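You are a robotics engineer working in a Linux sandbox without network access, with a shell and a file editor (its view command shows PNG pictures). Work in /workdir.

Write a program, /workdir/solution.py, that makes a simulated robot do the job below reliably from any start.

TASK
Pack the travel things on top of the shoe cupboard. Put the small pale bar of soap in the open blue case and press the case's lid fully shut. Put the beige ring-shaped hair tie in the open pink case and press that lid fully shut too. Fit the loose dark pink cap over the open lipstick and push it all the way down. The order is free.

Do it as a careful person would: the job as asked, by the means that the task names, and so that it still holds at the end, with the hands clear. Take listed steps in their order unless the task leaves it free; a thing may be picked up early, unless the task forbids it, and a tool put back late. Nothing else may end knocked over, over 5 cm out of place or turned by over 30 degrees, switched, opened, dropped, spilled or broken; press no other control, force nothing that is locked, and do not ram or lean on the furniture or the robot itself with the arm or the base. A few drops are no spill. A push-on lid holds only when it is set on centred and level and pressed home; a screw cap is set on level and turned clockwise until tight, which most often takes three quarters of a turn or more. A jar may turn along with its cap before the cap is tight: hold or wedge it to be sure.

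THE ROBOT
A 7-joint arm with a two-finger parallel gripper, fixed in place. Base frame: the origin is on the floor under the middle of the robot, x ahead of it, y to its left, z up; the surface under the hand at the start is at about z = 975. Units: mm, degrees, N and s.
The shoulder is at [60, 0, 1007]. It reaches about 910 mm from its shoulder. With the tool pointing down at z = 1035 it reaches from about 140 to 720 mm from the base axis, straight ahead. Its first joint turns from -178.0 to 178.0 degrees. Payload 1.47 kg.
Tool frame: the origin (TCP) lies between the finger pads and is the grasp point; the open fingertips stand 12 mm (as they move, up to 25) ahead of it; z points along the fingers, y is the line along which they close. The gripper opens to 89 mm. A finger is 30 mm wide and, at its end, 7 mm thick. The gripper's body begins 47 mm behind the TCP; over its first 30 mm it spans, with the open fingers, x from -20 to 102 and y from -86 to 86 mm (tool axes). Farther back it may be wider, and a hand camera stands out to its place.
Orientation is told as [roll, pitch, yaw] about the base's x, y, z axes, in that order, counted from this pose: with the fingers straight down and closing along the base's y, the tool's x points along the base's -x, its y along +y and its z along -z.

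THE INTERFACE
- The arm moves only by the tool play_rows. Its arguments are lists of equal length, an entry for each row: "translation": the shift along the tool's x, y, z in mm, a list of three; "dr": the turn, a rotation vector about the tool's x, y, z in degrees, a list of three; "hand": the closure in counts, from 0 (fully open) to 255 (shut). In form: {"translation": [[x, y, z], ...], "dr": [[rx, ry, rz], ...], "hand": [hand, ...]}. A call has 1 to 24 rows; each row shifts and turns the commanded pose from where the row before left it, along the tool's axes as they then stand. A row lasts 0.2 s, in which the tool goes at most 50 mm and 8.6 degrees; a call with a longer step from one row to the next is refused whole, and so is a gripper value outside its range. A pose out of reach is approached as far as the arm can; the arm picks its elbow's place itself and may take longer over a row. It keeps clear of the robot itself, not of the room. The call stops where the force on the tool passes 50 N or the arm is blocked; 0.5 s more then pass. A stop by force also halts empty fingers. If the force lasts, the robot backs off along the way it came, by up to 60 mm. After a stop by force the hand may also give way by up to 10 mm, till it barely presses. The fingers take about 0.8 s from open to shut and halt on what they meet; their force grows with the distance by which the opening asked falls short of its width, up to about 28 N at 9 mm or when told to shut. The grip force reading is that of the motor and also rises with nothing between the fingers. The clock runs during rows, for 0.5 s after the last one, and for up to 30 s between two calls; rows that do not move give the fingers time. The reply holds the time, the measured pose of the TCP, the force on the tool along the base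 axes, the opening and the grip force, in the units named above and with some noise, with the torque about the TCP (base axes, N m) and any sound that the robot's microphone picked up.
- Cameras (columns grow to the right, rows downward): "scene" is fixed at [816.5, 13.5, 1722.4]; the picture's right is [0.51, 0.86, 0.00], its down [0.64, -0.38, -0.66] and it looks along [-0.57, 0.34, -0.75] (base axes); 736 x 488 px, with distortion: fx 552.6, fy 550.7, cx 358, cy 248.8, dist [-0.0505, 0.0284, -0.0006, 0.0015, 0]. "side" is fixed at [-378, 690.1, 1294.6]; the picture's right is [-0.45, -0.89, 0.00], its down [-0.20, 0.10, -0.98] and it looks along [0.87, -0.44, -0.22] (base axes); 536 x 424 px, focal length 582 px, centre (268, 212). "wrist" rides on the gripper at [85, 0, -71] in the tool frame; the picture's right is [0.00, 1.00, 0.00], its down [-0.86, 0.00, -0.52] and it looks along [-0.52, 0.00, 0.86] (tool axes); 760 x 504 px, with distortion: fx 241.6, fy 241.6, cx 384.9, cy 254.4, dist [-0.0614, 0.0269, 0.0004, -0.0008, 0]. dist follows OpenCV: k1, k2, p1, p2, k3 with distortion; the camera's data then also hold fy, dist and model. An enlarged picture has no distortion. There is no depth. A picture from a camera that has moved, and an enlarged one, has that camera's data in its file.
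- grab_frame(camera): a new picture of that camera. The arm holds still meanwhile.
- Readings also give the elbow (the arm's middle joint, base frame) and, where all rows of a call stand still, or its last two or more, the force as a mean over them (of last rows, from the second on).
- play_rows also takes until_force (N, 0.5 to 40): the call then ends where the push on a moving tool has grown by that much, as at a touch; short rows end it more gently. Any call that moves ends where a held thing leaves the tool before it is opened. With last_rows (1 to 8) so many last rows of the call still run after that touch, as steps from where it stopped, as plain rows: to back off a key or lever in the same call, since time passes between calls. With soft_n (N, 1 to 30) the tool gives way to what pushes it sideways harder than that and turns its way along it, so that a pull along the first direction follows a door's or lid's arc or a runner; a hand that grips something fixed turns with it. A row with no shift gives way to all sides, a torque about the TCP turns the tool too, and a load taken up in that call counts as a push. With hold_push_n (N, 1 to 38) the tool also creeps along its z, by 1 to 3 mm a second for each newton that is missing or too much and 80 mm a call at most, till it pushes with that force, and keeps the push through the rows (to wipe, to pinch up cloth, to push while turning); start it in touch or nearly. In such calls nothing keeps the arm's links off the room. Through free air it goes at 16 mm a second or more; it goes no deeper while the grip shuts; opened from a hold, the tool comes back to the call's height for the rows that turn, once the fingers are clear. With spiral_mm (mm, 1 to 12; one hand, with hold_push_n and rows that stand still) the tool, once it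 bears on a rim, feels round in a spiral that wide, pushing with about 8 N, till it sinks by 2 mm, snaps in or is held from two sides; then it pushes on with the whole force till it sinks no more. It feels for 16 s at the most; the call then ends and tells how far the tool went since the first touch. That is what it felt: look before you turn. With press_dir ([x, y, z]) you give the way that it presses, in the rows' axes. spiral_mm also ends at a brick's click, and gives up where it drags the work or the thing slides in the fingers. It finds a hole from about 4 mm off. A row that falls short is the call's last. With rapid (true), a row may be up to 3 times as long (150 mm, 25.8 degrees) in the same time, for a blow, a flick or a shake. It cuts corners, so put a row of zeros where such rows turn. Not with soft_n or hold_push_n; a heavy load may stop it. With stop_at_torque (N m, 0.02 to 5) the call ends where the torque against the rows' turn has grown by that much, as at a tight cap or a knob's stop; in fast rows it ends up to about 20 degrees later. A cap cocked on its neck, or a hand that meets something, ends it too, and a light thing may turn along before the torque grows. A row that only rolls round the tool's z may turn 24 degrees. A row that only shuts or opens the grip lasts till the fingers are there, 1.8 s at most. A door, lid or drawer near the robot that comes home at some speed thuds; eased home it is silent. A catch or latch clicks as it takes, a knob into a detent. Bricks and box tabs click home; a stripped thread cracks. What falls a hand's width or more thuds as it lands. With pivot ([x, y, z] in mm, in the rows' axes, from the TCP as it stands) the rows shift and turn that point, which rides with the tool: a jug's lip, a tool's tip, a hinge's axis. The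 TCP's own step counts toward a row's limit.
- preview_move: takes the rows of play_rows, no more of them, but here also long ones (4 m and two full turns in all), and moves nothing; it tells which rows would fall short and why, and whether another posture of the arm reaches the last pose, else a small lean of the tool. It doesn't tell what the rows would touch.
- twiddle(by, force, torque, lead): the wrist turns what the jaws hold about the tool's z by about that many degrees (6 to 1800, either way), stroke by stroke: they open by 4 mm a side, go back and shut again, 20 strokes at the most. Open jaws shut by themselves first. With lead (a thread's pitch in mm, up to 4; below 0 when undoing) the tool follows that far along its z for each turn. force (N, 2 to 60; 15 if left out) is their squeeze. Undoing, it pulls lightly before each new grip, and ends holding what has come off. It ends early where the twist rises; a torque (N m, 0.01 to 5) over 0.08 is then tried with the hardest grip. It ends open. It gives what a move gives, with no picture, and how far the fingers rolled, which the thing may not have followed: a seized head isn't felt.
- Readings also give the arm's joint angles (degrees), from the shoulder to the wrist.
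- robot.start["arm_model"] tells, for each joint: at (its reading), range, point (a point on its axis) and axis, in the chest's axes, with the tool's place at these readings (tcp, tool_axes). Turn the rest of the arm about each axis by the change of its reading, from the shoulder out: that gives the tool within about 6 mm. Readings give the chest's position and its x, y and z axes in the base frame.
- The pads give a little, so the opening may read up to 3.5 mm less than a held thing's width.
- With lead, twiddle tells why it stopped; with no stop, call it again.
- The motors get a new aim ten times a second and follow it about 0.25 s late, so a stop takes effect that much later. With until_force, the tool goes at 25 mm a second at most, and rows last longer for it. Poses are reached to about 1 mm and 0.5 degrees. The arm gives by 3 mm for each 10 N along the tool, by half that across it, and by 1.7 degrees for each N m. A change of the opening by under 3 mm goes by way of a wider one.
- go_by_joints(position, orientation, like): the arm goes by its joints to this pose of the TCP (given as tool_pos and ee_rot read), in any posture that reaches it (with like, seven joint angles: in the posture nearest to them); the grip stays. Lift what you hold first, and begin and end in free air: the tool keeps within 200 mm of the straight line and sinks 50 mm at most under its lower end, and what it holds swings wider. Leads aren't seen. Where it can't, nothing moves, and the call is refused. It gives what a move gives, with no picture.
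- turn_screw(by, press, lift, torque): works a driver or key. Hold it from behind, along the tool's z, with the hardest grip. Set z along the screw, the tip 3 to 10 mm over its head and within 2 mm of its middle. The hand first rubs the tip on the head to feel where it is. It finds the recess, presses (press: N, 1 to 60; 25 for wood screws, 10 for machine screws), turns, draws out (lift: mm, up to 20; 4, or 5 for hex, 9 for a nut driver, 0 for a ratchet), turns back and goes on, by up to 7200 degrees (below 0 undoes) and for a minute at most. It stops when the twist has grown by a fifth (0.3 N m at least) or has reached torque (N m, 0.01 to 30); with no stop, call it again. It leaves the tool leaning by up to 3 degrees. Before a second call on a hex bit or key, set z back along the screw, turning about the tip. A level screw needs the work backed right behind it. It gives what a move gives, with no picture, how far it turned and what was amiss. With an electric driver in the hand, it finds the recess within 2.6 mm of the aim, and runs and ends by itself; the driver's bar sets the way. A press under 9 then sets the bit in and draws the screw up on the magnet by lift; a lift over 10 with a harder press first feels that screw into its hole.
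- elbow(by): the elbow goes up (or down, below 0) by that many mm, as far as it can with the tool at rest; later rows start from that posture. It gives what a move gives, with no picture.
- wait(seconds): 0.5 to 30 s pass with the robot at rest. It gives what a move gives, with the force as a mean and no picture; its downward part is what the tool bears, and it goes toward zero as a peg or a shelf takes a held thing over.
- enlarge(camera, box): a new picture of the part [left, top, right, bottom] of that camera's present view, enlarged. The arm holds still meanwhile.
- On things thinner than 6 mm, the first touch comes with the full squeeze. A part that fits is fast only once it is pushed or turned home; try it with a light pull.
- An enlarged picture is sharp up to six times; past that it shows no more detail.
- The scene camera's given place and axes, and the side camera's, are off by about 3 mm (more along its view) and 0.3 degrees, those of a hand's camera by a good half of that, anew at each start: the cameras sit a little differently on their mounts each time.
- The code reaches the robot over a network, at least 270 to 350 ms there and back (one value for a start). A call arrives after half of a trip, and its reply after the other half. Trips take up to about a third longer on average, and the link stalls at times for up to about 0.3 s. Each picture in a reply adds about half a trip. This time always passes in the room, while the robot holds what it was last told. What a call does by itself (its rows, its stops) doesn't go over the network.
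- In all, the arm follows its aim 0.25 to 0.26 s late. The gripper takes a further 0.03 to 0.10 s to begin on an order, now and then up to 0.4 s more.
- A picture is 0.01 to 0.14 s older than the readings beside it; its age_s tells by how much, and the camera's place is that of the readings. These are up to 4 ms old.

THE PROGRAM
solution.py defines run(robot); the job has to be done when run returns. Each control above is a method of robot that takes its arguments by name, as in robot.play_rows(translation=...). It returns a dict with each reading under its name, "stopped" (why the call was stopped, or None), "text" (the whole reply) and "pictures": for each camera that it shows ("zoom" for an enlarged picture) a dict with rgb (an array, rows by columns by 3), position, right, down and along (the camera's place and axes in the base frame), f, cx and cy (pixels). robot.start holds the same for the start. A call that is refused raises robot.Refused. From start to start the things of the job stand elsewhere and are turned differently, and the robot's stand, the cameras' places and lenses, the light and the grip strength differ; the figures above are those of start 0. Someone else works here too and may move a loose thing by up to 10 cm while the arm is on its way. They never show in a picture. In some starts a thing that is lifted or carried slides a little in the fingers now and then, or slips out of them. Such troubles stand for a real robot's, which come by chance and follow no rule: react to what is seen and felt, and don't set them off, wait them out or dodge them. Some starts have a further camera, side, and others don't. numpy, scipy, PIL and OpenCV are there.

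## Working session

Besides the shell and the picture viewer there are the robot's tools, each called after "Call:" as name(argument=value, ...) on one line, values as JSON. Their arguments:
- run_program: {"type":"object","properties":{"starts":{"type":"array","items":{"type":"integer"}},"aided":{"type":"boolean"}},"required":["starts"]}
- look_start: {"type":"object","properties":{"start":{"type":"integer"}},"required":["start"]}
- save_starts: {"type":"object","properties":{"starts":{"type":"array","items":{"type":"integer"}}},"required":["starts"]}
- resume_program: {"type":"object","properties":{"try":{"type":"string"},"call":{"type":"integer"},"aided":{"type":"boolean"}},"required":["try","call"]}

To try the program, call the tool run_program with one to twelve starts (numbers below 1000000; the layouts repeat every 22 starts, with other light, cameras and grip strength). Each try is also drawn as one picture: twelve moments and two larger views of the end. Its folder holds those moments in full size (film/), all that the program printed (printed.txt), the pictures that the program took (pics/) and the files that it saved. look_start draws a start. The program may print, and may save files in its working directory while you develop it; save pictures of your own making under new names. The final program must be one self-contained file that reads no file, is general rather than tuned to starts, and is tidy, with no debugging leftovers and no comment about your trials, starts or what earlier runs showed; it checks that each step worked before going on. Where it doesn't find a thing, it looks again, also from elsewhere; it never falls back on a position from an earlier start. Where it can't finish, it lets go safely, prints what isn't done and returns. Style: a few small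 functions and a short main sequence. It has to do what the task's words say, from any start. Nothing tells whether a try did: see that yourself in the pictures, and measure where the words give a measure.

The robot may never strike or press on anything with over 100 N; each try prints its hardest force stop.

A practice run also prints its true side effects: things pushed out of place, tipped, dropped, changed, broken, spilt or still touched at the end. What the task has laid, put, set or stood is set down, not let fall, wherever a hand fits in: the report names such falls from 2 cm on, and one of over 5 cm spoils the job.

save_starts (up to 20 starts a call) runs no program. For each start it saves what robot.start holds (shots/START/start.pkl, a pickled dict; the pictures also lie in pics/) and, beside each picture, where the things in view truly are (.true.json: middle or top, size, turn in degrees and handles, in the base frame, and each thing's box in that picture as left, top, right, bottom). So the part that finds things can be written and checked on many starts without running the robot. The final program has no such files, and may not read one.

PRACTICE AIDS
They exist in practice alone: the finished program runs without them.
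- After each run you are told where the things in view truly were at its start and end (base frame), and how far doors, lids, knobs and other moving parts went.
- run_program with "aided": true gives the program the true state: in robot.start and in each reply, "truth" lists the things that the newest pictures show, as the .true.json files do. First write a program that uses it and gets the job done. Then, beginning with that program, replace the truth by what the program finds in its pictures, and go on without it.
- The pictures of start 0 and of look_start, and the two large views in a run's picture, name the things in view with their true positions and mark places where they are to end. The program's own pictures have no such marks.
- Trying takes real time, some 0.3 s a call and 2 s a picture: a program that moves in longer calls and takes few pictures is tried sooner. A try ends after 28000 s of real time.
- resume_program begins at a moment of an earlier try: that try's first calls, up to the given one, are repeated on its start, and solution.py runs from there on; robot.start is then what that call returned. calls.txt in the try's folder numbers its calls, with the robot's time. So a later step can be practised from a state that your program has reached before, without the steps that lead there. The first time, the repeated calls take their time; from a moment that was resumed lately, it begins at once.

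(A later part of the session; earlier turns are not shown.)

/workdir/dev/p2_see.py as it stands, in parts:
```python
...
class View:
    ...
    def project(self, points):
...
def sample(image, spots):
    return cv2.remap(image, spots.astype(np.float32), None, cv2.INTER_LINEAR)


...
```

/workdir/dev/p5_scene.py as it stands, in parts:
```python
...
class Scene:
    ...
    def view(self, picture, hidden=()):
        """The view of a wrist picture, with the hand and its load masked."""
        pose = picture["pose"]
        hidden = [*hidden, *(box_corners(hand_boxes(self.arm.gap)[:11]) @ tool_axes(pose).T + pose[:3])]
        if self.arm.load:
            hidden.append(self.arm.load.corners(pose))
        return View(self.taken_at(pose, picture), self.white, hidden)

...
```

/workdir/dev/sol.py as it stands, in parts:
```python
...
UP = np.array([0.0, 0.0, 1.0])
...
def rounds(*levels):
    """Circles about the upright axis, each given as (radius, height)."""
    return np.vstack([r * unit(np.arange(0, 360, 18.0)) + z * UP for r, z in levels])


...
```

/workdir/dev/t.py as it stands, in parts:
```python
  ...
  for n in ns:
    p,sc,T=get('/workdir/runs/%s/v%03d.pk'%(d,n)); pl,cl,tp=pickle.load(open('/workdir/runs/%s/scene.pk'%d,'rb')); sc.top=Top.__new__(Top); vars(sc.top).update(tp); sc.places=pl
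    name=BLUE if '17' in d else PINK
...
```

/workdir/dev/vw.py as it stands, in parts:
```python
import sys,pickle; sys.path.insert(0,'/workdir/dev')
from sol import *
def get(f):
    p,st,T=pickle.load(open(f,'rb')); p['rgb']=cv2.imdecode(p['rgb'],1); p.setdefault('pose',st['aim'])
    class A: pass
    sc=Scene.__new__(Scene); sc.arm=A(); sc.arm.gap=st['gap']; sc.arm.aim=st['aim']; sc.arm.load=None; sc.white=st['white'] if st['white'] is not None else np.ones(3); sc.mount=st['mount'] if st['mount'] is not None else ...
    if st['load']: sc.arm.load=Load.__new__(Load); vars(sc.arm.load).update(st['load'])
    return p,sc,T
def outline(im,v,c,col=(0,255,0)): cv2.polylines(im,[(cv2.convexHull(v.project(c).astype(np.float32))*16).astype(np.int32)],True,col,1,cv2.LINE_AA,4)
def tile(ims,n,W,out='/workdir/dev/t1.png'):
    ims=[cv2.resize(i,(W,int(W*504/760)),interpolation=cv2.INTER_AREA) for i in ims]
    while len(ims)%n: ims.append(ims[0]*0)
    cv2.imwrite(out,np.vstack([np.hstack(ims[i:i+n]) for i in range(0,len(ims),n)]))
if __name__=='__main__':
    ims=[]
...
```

View /workdir/runs/020_start205/film.png

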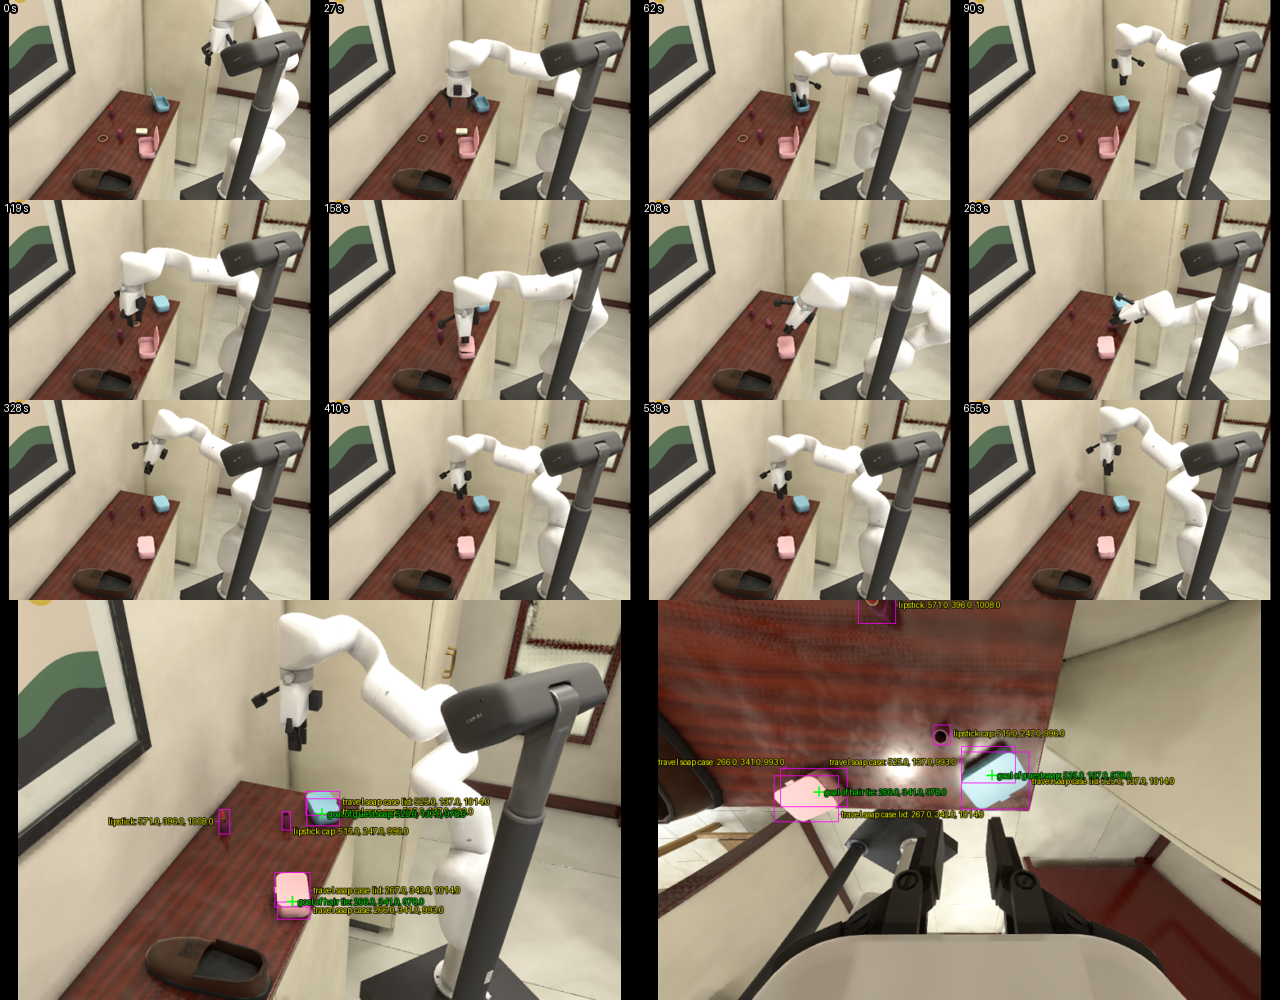

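```bash
cd /workdir; awk '$1>=40' runs/020_start208/log.txt | grep -vE "elbow" | grep -vE "^ *[0-9]+ +[0-9.]+ +\. [0-9]+  \[.*j [-0-9 ]*$" | grep -vE "fit (cap|lipstick|pink case) 3" | cut -c1-230 | head -110
```

```text
 40   79.3     . 5 {'until_force': 4} [454.2, 271.9, 1089.3] F [0.7, -1.0, 0.0] g 0.10 21.00 j 38 1 -3 96 100 
 40   79.3 plan blue case [454.5, 272.9, 1089.2, -65.3, 0.0, -0.0] rel -99.92
 41   85.0     . 24 {'until_force': 12} [489.5, 196.0, 1050.8] F [-0.2, 0.5, -0.6] g 0.10 21.20 j 32 -1 -8 104 90 
 42   88.5     . 16 {'until_force': 10} [489.8, 195.8, 1040.4] F [0.8, -0.4, 1.5] g 0.10 19.70 j 32 -1 -8 106 90  !! heard: click stopped in row 14: the force on the tool changed by as much as was asked; the commanded pose now lie
 43   89.6   pressed to 40.40
 44   91.4 == pick hair tie
 47   96.5   fit hair tie 1 0.85 [434.8, 552.3, 975.0, -35.2, 0.0] 
 49  103.6     . 5 {'until_force': 4} [435.8, 550.9, 1042.8] F [0.1, -0.2, 0.6] g 61.20 0.00 j 50 42 8 47 116 
 51  104.9   fit hair tie 1 0.85 [434.8, 551.9, 975.0, -34.7, 0.0] 
 51  104.9 plan hair tie [435.4, 551.3, 1000.3, -60.0, -2.5, 4.3] rel -115.75 -5 45
 52  107.9     . 1 {'until_force': 3} [436.9, 551.3, 1008.5] F [-0.2, -1.0, 0.0] g 61.20 0.10 j 50 44 8 48 116 
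 53  110.3     . 9 {'until_force': 2} [436.2, 551.9, 997.0] F [-0.3, 0.4, 0.3] g 61.20 0.10 j 50 43 8 51 116  !! stopped in row 8: the force on the tool changed by as much as was asked; the commanded pose now lies on the row's lin
 53  110.3   lowered -3.31
 55  113.5 == put_in pink case
 57  122.8     . 17  [258.2, 481.3, 1141.2] F [-0.7, -0.6, -0.1] g 31.10 0.10 j 40 12 34 76 -63  !! stopped in row 13: the held thing left the tool; the commanded pose is now the measured one
 58  124.8 SETBACK go the hair tie slipped out of the fingers
 59  125.9 SURVEY
 68  138.0   fit hair tie 3 0.13 [207.4, 678.3, 975.0, -41.2, 0.0] 
 80  157.1   fit hair tie 3 0.15 [236.8, 704.7, 975.0, -132.1, 0.0] 
 90  173.3   fit hair tie 3 0.11 [185.7, 679.9, 975.0, -143.4, 0.0] 
 90  173.3 == pick hair tie
 90  173.3 SETBACK approach the hair tie is nowhere to be seen
 91  175.8 SURVEY
100  187.2   fit hair tie 3 0.12 [207.2, 678.1, 975.0, -131.4, 0.0] 
112  205.9   fit hair tie 3 0.15 [236.5, 704.7, 975.0, -93.4, 0.0] 
122  220.5   fit hair tie 3 0.13 [175.6, 687.4, 975.0, 22.5, 0.0] 
122  220.5 == pick hair tie
122  220.5 SETBACK approach the hair tie is nowhere to be seen
123  222.5 SURVEY
132  233.8   fit hair tie 3 0.13 [206.7, 678.0, 975.0, -77.4, 0.0] 
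143  251.3   fit hair tie 3 0.15 [237.3, 704.4, 975.0, 115.6, 0.0] 
153  267.2   fit hair tie 3 0.12 [177.4, 687.7, 975.0, -7.7, 0.0] 
153  267.2 == pick hair tie
153  267.2 SETBACK approach the hair tie is nowhere to be seen
154  269.3 SURVEY
163  280.7   fit hair tie 3 0.13 [207.4, 678.3, 975.0, 172.9, 0.0] 
175  300.0   fit hair tie 3 0.15 [237.3, 704.5, 975.0, 59.3, 0.0] 
185  317.5   fit hair tie 3 0.11 [188.9, 676.1, 975.0, -95.7, 0.0] 
185  317.5 == pick hair tie
185  317.5 SETBACK approach the hair tie is nowhere to be seen
186  319.6 SURVEY
195  332.3   fit hair tie 3 0.12 [208.2, 677.8, 975.0, 176.9, 0.0] 
207  351.9   fit hair tie 3 0.14 [230.6, 712.3, 975.0, 32.0, 0.0] 
217  366.7   fit hair tie 3 0.11 [186.9, 678.2, 975.0, -151.5, 0.0] 
217  366.7 == cap_lipstick
217  366.7 == pick cap
220  373.0   fit cap 1 0.43 [460.7, 485.3, 975.0, -54.7, 0.0] 
222  379.8     . 5 {'until_force': 4} [456.2, 478.7, 1062.6] F [-0.4, 0.3, 0.6] g 37.10 0.00 j 35 10 17 99 3 
224  381.1   fit cap 1 0.54 [461.5, 485.5, 975.0, -60.8, 0.0] 
224  381.1 plan cap [456.1, 479.9, 1020.6, 50.0, 16.1, 19.2] rel -0.46 25 21
225  383.9     . 1 {'until_force': 3} [456.0, 479.0, 1029.2] F [0.7, -0.3, -0.4] g 37.10 0.10 j 35 10 17 104 4 
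226  385.5     . 4 {'until_force': 2} [456.1, 480.3, 1020.5] F [0.9, -0.3, -0.9] g 37.10 0.00 j 35 11 17 104 5 
226  385.5   lowered -0.07
227  387.7 == put_cap_on
230  394.6   fit lipstick 1 0.27 [582.5, 455.5, 975.0, -27.3, 0.0] 
230  394.6 SETBACK approach there is no room for the hand at the lipstick
230  394.6 == set_down [456.1, 480.3, 1020.8, 49.9, 16.1, 18.8]
231  400.1     . 17  [455.7, 479.2, 1139.0] F [-0.2, -0.1, -0.3] g 6.30 0.00 j 35 11 18 85 3  !! heard: thud stopped in row 17: the held thing left the tool; the commanded pose is now the measured one
232  402.1 SETBACK go the cap slipped out of the fingers
233  405.3 SURVEY
242  416.5   fit hair tie 3 0.13 [207.1, 678.3, 975.0, -148.3, 0.0] 
254  436.7   fit hair tie 3 0.15 [236.9, 705.1, 975.0, 31.9, 0.0] 
264  453.7   fit hair tie 3 0.10 [193.9, 670.7, 975.0, 143.7, 0.0] 
264  453.7 == pick hair tie
264  453.7 SETBACK approach the hair tie is nowhere to be seen
265  455.8 SURVEY
274  467.3   fit hair tie 3 0.12 [207.7, 677.5, 975.0, 66.2, 0.0] 
286  486.7   fit hair tie 3 0.17 [236.6, 704.7, 975.0, 50.0, 0.0] 
296  501.6   fit hair tie 3 0.11 [187.0, 677.5, 975.0, -36.6, 0.0] 
296  501.6 == pick hair tie
296  501.6 SETBACK approach the hair tie is nowhere to be seen
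297  503.8 SURVEY
306  516.4   fit hair tie 3 0.11 [206.3, 678.2, 975.0, 90.1, 0.0] 
318  537.4   fit hair tie 3 0.14 [236.7, 705.2, 975.0, -158.4, 0.0] 
328  554.9   fit hair tie 3 0.11 [176.2, 688.0, 975.0, -243.8, 0.0] 
328  554.9 == pick hair tie
328  554.9 SETBACK approach the hair tie is nowhere to be seen
329  557.1 SURVEY
338  568.4   fit hair tie 3 0.12 [207.5, 678.5, 975.0, 154.0, 0.0] 
350  587.8   fit hair tie 3 0.16 [236.7, 705.1, 975.0, 187.2, 0.0] 
360  604.0   fit hair tie 3 0.10 [295.6, 712.5, 975.0, -125.9, 0.0] 
360  604.0 == pick hair tie
360  604.0 SETBACK approach the hair tie is nowhere to be seen
361  606.1 SURVEY
370  617.4   fit hair tie 3 0.12 [207.3, 678.3, 975.0, -94.9, 0.0] 
382  638.3   fit hair tie 3 0.15 [232.5, 709.7, 975.0, 111.2, 0.0] 
392  654.4   fit hair tie 3 0.10 [183.8, 682.2, 975.0, -59.0, 0.0] 
392  654.4 == cap_lipstick
392  654.4 == pick cap
395  660.5   fit cap 1 0.61 [349.0, 352.4, 975.0, -45.1, 0.0] 
397  666.7     . 5 {'until_force': 4} [350.4, 357.0, 1061.9] F [-0.3, 0.1, -0.4] g 36.80 0.10 j 45 10 7 88 2 
399  667.9   fit cap 1 0.72 [348.3, 351.1, 975.0, -45.8, 0.0] 
399  667.9 plan cap [351.6, 355.4, 1019.8, 50.0, -9.6, -11.5] rel -0.64 -15 21
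400  670.8     . 1 {'until_force': 3} [351.6, 356.0, 1028.2] F [-1.4, 0.3, 0.0] g 36.80 0.10 j 44 10 7 93 1 
401  672.4     . 4 {'until_force': 2} [352.2, 355.2, 1020.4] F [0.2, 0.3, -0.9] g 36.80 0.00 j 44 10 7 95 1 
401  672.4   lowered 0.63
402  674.6 == put_cap_on
403  680.4     . 24  [452.1, 375.6, 1140.7] F [0.5, -0.1, -0.7] g 7.00 0.00 j 42 14 2 71 95  !! heard: thud stopped in row 24: the held thing left the tool; the commanded pose is now the measured one
404  682.4 SETBACK go the cap slipped out of the fingers
405  683.4 SURVEY
414  695.7   fit hair tie 3 0.12 [207.3, 678.6, 975.0, 184.4, 0.0] 
426  714.5   fit hair tie 3 0.16 [237.5, 703.8, 975.0, 105.2, 0.0] 
436  729.1   fit hair tie 3 0.10 [295.9, 709.4, 975.0, -144.3, 0.0] 
436  729.1 == cap_lipstick
436  729.1 == find_mouth
440  735.0   fit cap 1 0.76 [512.6, 341.3, 975.0, 161.6, 90.0] 
440  735.0 == pick cap
443  742.1   fit cap 1 0.59 [513.9, 341.9, 975.0, 160.7, 90.0] 
445  748.6     . 5 {'until_force': 4} [522.0, 336.3, 1043.7] F [-0.1, 0.4, -0.3] g 37.00 0.10 j 32 19 5 80 56 
447  749.9   fit cap 1 0.65 [514.4, 341.9, 975.0, 161.9, 90.0] 
```

View /workdir/runs/020_start208/film.png

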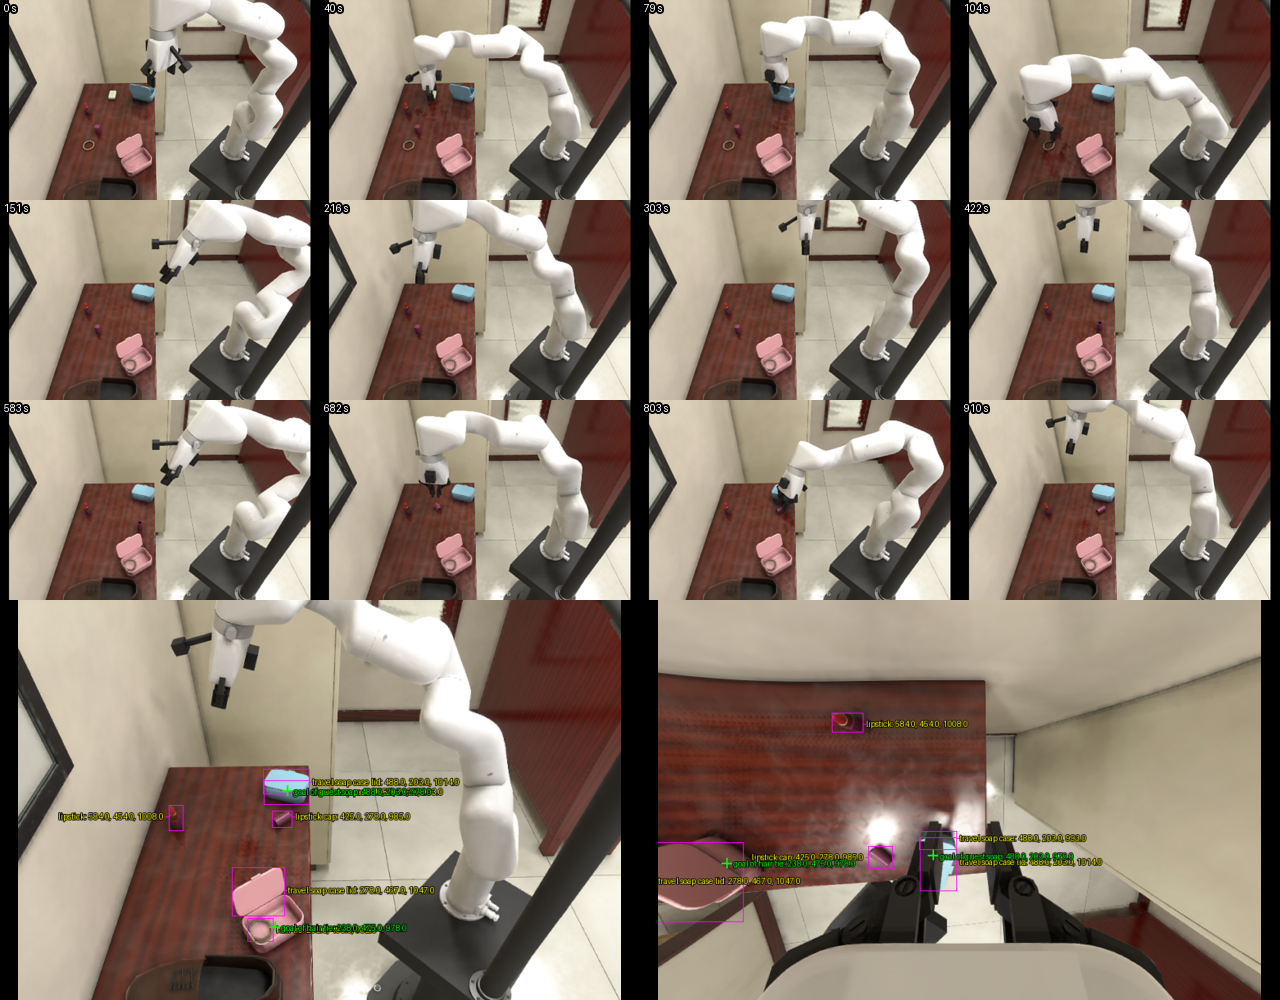

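```bash
cd /workdir; awk '$1>=440 && $1<=486' runs/020_start208/log.txt | cut -c1-250 | head -70; echo; grep -c "slipped" runs/0*_start*/printed.txt | grep -v ":0"
```

```text
440  735.0   fit cap 1 0.76 [512.6, 341.3, 975.0, 161.6, 90.0] 
440  735.0 == pick cap
441  740.9     . 18  [520.6, 341.4, 1140.4] F [0.0, 0.9, -0.3] g 37.00 0.10 j 33 26 5 54 56 
442  742.1     . 2  [520.7, 341.4, 1140.2] F [-0.4, -0.1, 0.5] g 37.00 0.00 j 33 26 5 54 56 
443  742.1   fit cap 1 0.59 [513.9, 341.9, 975.0, 160.7, 90.0] 
444  743.9     . 1  [522.7, 337.9, 1140.3] F [-0.3, -0.7, -0.2] g 37.00 0.00 j 33 26 5 54 57 
445  748.6     . 5 {'until_force': 4} [522.0, 336.3, 1043.7] F [-0.1, 0.4, -0.3] g 37.00 0.10 j 32 19 5 80 56 
446  749.9     . 2  [522.0, 336.4, 1043.7] F [-0.7, -0.7, 0.3] g 37.00 0.10 j 32 19 5 80 56 
447  749.9   fit cap 1 0.65 [514.4, 341.9, 975.0, 161.9, 90.0] 
447  749.9 plan cap [522.4, 338.9, 1001.5, -19.3, 0.0, -0.0] rel -55.57 0 21
448  752.7     . 1 {'until_force': 3} [522.3, 338.7, 1009.3] F [-0.4, 0.1, -0.3] g 37.00 0.10 j 32 19 5 85 57 
449  754.3     . 4 {'until_force': 2} [523.1, 338.9, 1001.6] F [0.0, 0.2, 0.0] g 37.00 0.00 j 32 20 5 86 57 
449  754.3   lowered 0.10
450  756.5     . 5  [523.2, 339.0, 1001.6] F [-0.6, -0.1, -0.4] g 20.60 26.00 j 32 20 5 86 57 
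450  756.5 == set_down [425.4, 269.1, 1001.6, -96.0, -0.0, -0.0]
451  760.6     . 16  [426.3, 269.0, 1139.9] F [0.0, 1.1, -0.1] g 20.60 26.10 j 36 -3 1 91 132 
452  766.2     . 5 {'until_force': 4} [426.0, 268.8, 1022.4] F [0.3, 0.0, -0.8] g 20.60 25.70 j 35 -4 2 113 132 
453  767.5     . 1 {'until_force': 3} [426.3, 268.8, 1010.1] F [0.8, 0.2, 0.7] g 20.60 26.10 j 35 -4 2 114 132 
454  769.7     . 9 {'until_force': 2} [426.7, 269.3, 1001.3] F [-0.4, -0.5, 0.8] g 20.60 25.50 j 34 -4 2 116 132  !! stopped in row 7: the force on the tool changed by as much as was asked; the commanded pose now lies on the row's line, as far along 
454  769.7   lowered -0.31
455  771.8     . 5  [426.8, 269.3, 1001.3] F [0.6, 0.8, 0.3] g 28.80 0.10 j 35 -4 2 116 132 
456  774.6     . 10  [426.4, 269.5, 1139.4] F [-0.5, 0.6, -0.6] g 28.80 0.10 j 34 -3 3 92 132 
456  774.6 == find_mouth
457  780.0     . 23  [386.1, 381.5, 1139.9] F [-0.2, 0.1, -0.5] g 28.80 0.10 j 38 5 12 83 6 
458  781.3     . 2  [386.0, 381.4, 1140.3] F [0.1, 0.3, 0.4] g 28.80 0.00 j 38 5 12 83 6 
460  781.3   fit cap 1 0.73 [426.6, 278.4, 975.0, 83.5, 90.0] 
460  781.3 == pick cap
461  788.4     . 24  [419.3, 279.1, 1139.3] F [-0.7, -0.2, 0.3] g 36.80 0.10 j 32 -3 6 92 114 
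462  790.9     . 8  [424.4, 263.9, 1140.8] F [-0.4, 0.2, -0.7] g 36.80 0.10 j 32 -19 -7 116 116 
463  792.1     . 2  [424.6, 263.8, 1140.3] F [-0.4, 0.1, 0.3] g 36.80 0.10 j 32 -19 -7 116 116 
464  792.1   fit cap 1 0.71 [427.2, 278.9, 975.0, 83.5, 90.0] 
465  794.0     . 1  [425.5, 264.6, 1140.5] F [-0.5, -0.3, -0.4] g 36.80 0.10 j 32 -19 -7 116 115 
466  798.5     . 5 {'until_force': 4} [425.1, 264.4, 1047.4] F [-0.4, 0.2, 0.3] g 36.80 0.10 j 32 -18 -6 130 108 
467  799.8     . 2  [425.2, 264.4, 1047.6] F [-0.7, 0.7, 0.6] g 36.80 0.10 j 32 -18 -6 130 108 
468  799.8   fit cap 1 0.54 [427.2, 278.3, 975.0, 83.1, 90.0] 
468  799.8 plan cap [425.5, 264.3, 1005.2, -96.5, 3.4, 29.8] rel -132.40 -30 21
469  802.6     . 1 {'until_force': 3} [426.2, 263.8, 1013.9] F [-0.8, 0.2, 0.0] g 36.80 0.20 j 32 -17 -6 133 106 
470  804.2     . 4 {'until_force': 2} [425.7, 263.6, 1004.9] F [-0.8, -0.2, -0.3] g 36.80 0.00 j 33 -16 -6 134 105 
470  804.2   lowered -0.25
471  806.4     . 5  [425.7, 263.6, 1005.1] F [-0.2, -0.2, 0.1] g 20.90 26.00 j 33 -16 -6 134 105 
471  806.4 == set_down [428.8, 288.7, 1011.5, -100.0, -10.4, -59.1]
472  811.5     . 20  [427.8, 288.1, 1139.9] F [-0.3, 0.6, -0.1] g 19.90 25.90 j 61 51 -36 24 120  !! out of reach, approached as far as the arm can: row 19 (row 19: the arm is stretched; short by 1.0 mm and 6.0 degrees)
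473  816.7     . 5 {'until_force': 4} [432.0, 311.3, 1034.0] F [-0.5, 0.5, 0.0] g 19.90 25.30 j 66 42 -26 56 136 
473  816.7 SETBACK go the arm was stopped: out of reach
473  816.7 == set_down [425.7, 263.6, 1005.1, -96.2, 3.2, 29.6]
474  818.3     . 19  [433.3, 310.1, 1098.9] F [-0.8, 0.1, 0.4] g 19.90 25.90 j 60 52 -28 27 127  !! out of reach, approached as far as the arm can: row 4 (row 4: the arm is stretched; short by 20.0 mm and 0.0 degrees)
474  818.3 SETBACK go the arm was stopped: out of reach
474  818.3 == set_down [425.7, 263.6, 1005.1, -96.2, 3.2, 29.6]
475  819.4     . 19  [432.1, 310.2, 1101.2] F [0.4, 0.0, 0.3] g 19.90 25.90 j 61 54 -32 23 125  !! out of reach, approached as far as the arm can: row 1 (row 1: the arm is stretched; short by 6.0 mm and 0.0 degrees)
475  819.4 SETBACK go the arm was stopped: out of reach
475  819.4 == set_down [425.7, 263.6, 1005.1, -96.2, 3.2, 29.6]
476  820.4     . 19  [432.4, 308.5, 1103.5] F [0.5, -1.6, -0.3] g 19.90 25.40 j 64 54 -44 27 122  !! out of reach, approached as far as the arm can: row 1 (row 1: the arm is stretched; short by 6.0 mm and 0.0 degrees)
476  820.4 SETBACK go the arm was stopped: out of reach
476  820.4 == set_down [425.7, 263.6, 1005.1, -96.2, 3.2, 29.6]
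477  821.4     . 19  [431.4, 308.3, 1105.7] F [0.8, 0.2, 0.4] g 19.90 26.30 j 62 56 -44 20 121  !! out of reach, approached as far as the arm can: row 1 (row 1: the arm is stretched; short by 5.0 mm and 0.0 degrees)
477  821.4 SETBACK go the arm was stopped: out of reach
477  821.4 == set_down [425.7, 263.6, 1005.1, -96.2, 3.2, 29.6]
478  822.5     . 19  [430.5, 307.6, 1107.7] F [0.2, -0.8, -0.2] g 19.90 26.30 j 62 56 -44 21 121  !! out of reach, approached as far as the arm can: row 1 (row 1: the arm is stretched; short by 5.0 mm and 0.0 degrees)
478  822.5 SETBACK go the arm was stopped: out of reach
478  822.5 == set_down [425.7, 263.6, 1005.1, -96.2, 3.2, 29.6]
479  823.5     . 19  [429.6, 306.9, 1111.3] F [-0.4, 0.5, 1.1] g 19.90 25.60 j 64 55 -48 25 120  !! out of reach, approached as far as the arm can: row 1 (row 1: the arm is stretched; short by 3.0 mm and 0.0 degrees)
479  823.5 SETBACK go the arm was stopped: out of reach
479  823.5 == set_down [425.7, 263.6, 1005.1, -96.2, 3.2, 29.6]
480  824.6     . 19  [429.4, 305.0, 1113.3] F [1.0, 0.2, 0.3] g 19.90 25.80 j 64 55 -48 24 119  !! out of reach, approached as far as the arm can: row 1 (row 1: the arm is stretched; short by 4.0 mm and 0.0 degrees)
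480  824.6 SETBACK go the arm was stopped: out of reach
480  824.6 == set_down [425.7, 263.6, 1005.1, -96.2, 3.2, 29.6]
481  825.8     . 19  [428.4, 303.2, 1117.1] F [-0.9, 0.0, 0.8] g 19.90 25.80 j 63 55 -48 23 118  !! out of reach, approached as far as the arm can: row 2 (row 2: the arm is stretched; short by 7.0 mm and 0.0 degrees)
481  825.8 SETBACK go the arm was stopped: out of reach
481  825.8 == set_down [425.7, 263.6, 1005.1, -96.2, 3.2, 29.6]
482  827.0     . 18  [427.2, 301.9, 1120.9] F [0.0, -0.2, -0.4] g 19.90 26.10 j 65 54 -51 25 118  !! out of reach, approached as far as the arm can: row 2 (row 2: the arm is stretched; short by 3.0 mm and 0.0 degrees)

runs/008_start2/printed.txt:2
runs/009_start4/printed.txt:1
runs/014_start2/printed.txt:2
runs/014_start4/printed.txt:1
runs/014_start8/printed.txt:1
runs/015_start4/printed.txt:1
runs/020_start205/printed.txt:2
runs/020_start208/printed.txt:3
```

```bash
cd /workdir; cat > dev/ev13.py <<'E'
import sys,glob,re; sys.path.insert(0,'/workdir/dev')
from vw import *
def crops(d):
    out=[]
    for l in open(d+'/log.txt'):
        m=re.match(r' *(\d+) .* fit cap 1 [\d.]+ (\[.*\])',l)
        if not m: continue
        pl=np.array(eval(m[2]))
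        if pl[4]: continue
        p,sc,T=get(d+'/v%03d.pk'%int(m[1])); v=sc.view(p)
        if np.linalg.norm(sc.arm.aim[:2]-pl[:2])>40: continue
        out.append((int(m[1]),pl,v))
    return out
def crop(v,pl,S=120):
    top=pl[:3]+41*UP; c=v.project(top); k=S/40/(v.cam['f']/np.linalg.norm(top-v.eye)); M=np.float32([[k,0,S/2-k*c[0]],[0,k,S/2-k*c[1]]])
    return cv2.warpAffine(v.cam['rgb'][:,:,::-1].copy(),M,(S,S),flags=cv2.INTER_CUBIC)
if __name__=='__main__':
    ims=[]
    for d in ['runs/020_start205','runs/020_start208']+sorted(glob.glob('runs/019_start*')):
        for n,pl,v in crops(d):
            im=crop(v,pl); cv2.putText(im,'%s:%d'%(d[-3:],n),(2,12),0,0.45,(0,255,255),1); ims.append(im)
    while len(ims)%12: ims.append(ims[0]*0)
    cv2.imwrite('dev/t1.png',np.vstack([np.hstack(ims[i:i+12]) for i in range(0,len(ims),12)]))
E
python dev/ev13.py; cp dev/t1.png dev/t2.png; python dev/vw.py 3 506 $(ls runs/020_start208/v*.pk | awk -F/v '$2+0>=60 && $2+0<=90')
```

```text
(no output)
```

View /workdir/dev/t2.png

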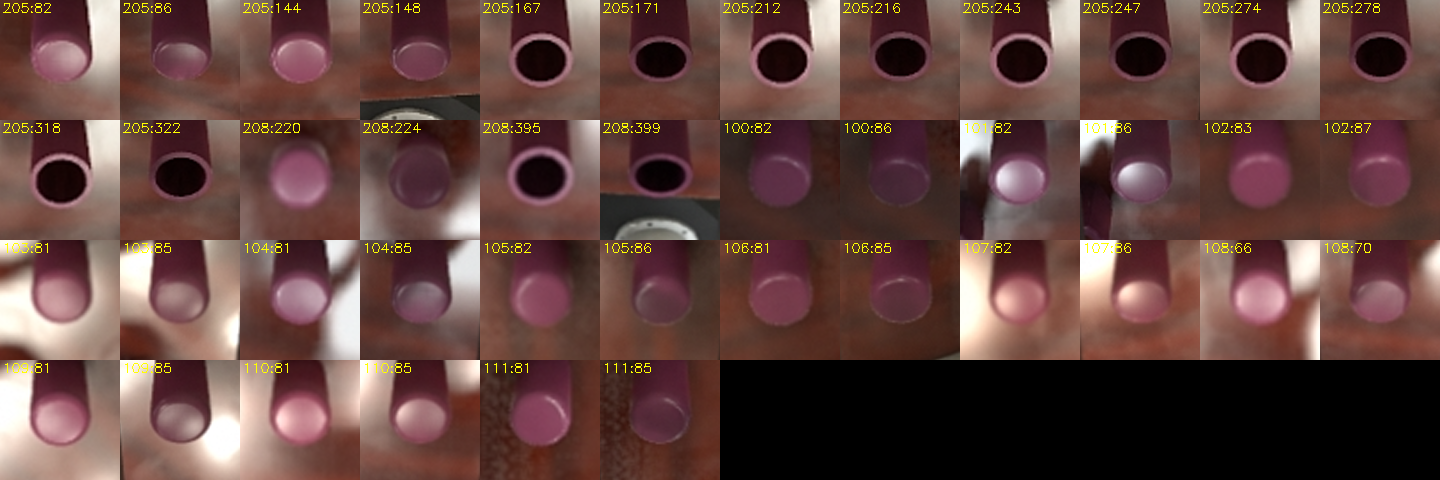

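View /workdir/dev/t1.png

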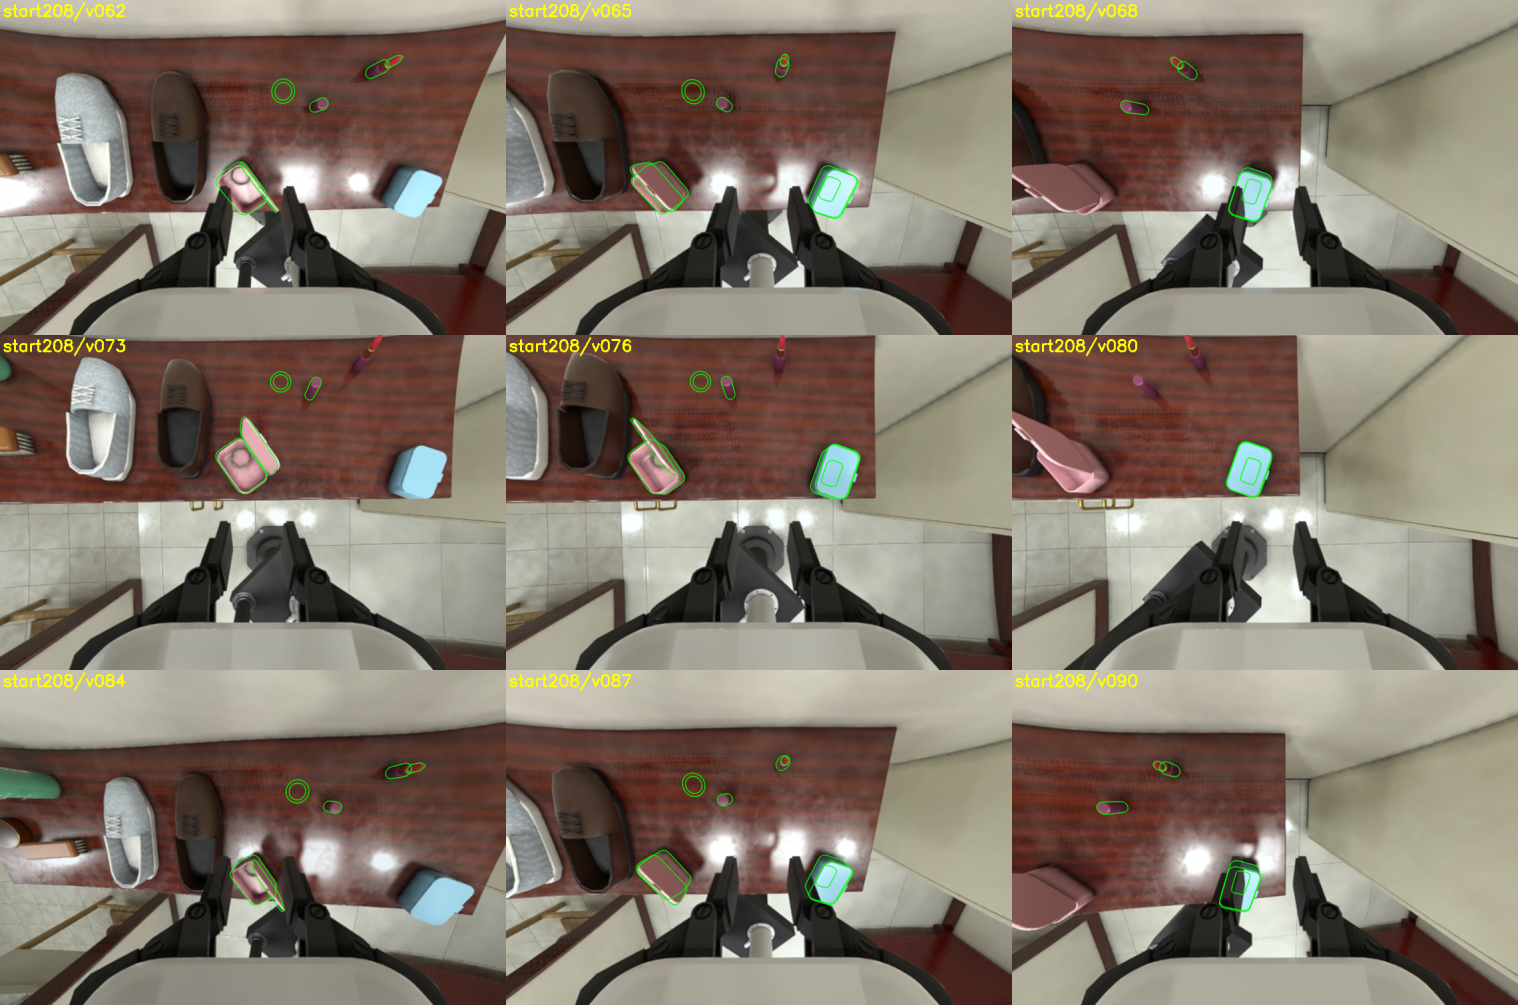

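```bash
cd /workdir; cp -r dev dev_bak_020; cat > dev/ev14.py <<'E'
from ev13 import *
r=[]
for d in sorted(glob.glob('runs/020_start*')+glob.glob('runs/01[589]_start*')):
    for n,pl,v in crops(d):
        li=sample(v.logs[...,1], v.project(pl[:3]+rounds((3,41.5),(9.5,41.5)).reshape(2,-1,3)))
        r.append((float(np.median(li[1])-np.median(li[0])),float(np.median(li[0])),d[-8:],n))
r.sort(reverse=True)
for x in r[:20]: print('%.2f %.2f'%x[:2],*x[2:])
print(len(r))
E
PYTHONPATH=dev python dev/ev14.py; grep -h " top " runs/020*/log.txt | cut -c1-70
```

```text
 11   18.4 top 45.00 295 [-672, 312] mount [-2.6, -0.5, 1.6] white [10
 10   17.3 top 45.00 345 [-648, 312] mount [-2.5, 0.2, 2.4] white [11.
 12   21.1 top 45.00 395 [-456, 360] mount [-0.0, -0.4, -2.2] white [1
 11   17.2 top 45.00 345 [-672, 264] mount [-0.4, 0.5, 0.0] white [11.
 12   19.2 top 45.00 295 [-672, 360] mount [-1.2, 0.8, -0.9] white [10
 11   17.0 top 46.00 340 [-636, 324] mount [-1.6, -0.9, -1.7] white [1
 10   15.4 top 45.00 345 [-648, 360] mount [-0.5, 0.0, -0.9] white [10
 11   16.6 top 45.00 340 [-648, 312] mount [-1.7, -0.5, -0.3] white [1
 11   16.9 top 44.00 390 [-648, 252] mount [0.4, -0.2, -0.2] white [10
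 10   15.6 top 46.00 345 [-504, 276] mount [-3.5, 0.4, 1.7] white [10.
 11   16.7 top 45.00 395 [-624, 312] mount [-2.1, 0.5, 3.0] white [11.
 11   17.4 top 45.00 345 [-648, 312] mount [-2.1, 1.7, 5.0] white [11.Traceback (most recent call last):
  File "/workdir/dev/ev14.py", line 1, in <module>
    from ev13 import *
  File "/workdir/dev/ev13.py", line 2, in <module>
    from vw import *
  File "/workdir/dev/vw.py", line 2, in <module>
    from sol import *
  File "/workdir/dev/sol.py", line 2, in <module>
    import cv2
ModuleNotFoundError: No module named 'cv2'
```

```bash
cd /workdir; python dev/ev14.py
```

```text
2.50 2.08 start205 167
2.46 2.20 start205 318
2.46 2.24 start205 212
2.44 2.19 start205 243
2.42 2.24 start205 274
2.33 1.83 start205 171
2.30 2.22 start208 395
2.16 1.96 start205 247
2.11 2.00 start205 216
2.09 2.04 start205 278
2.06 1.91 start208 399
2.04 2.07 start205 322
0.19 4.42 _start15 83
0.18 3.75 start208 224
0.16 3.57 5_start6 89
0.14 3.76 _start45 85
0.12 3.81 start207 87
0.12 3.95 start106 85
0.12 4.07 8_start1 86
0.11 3.83 start111 85
110
```

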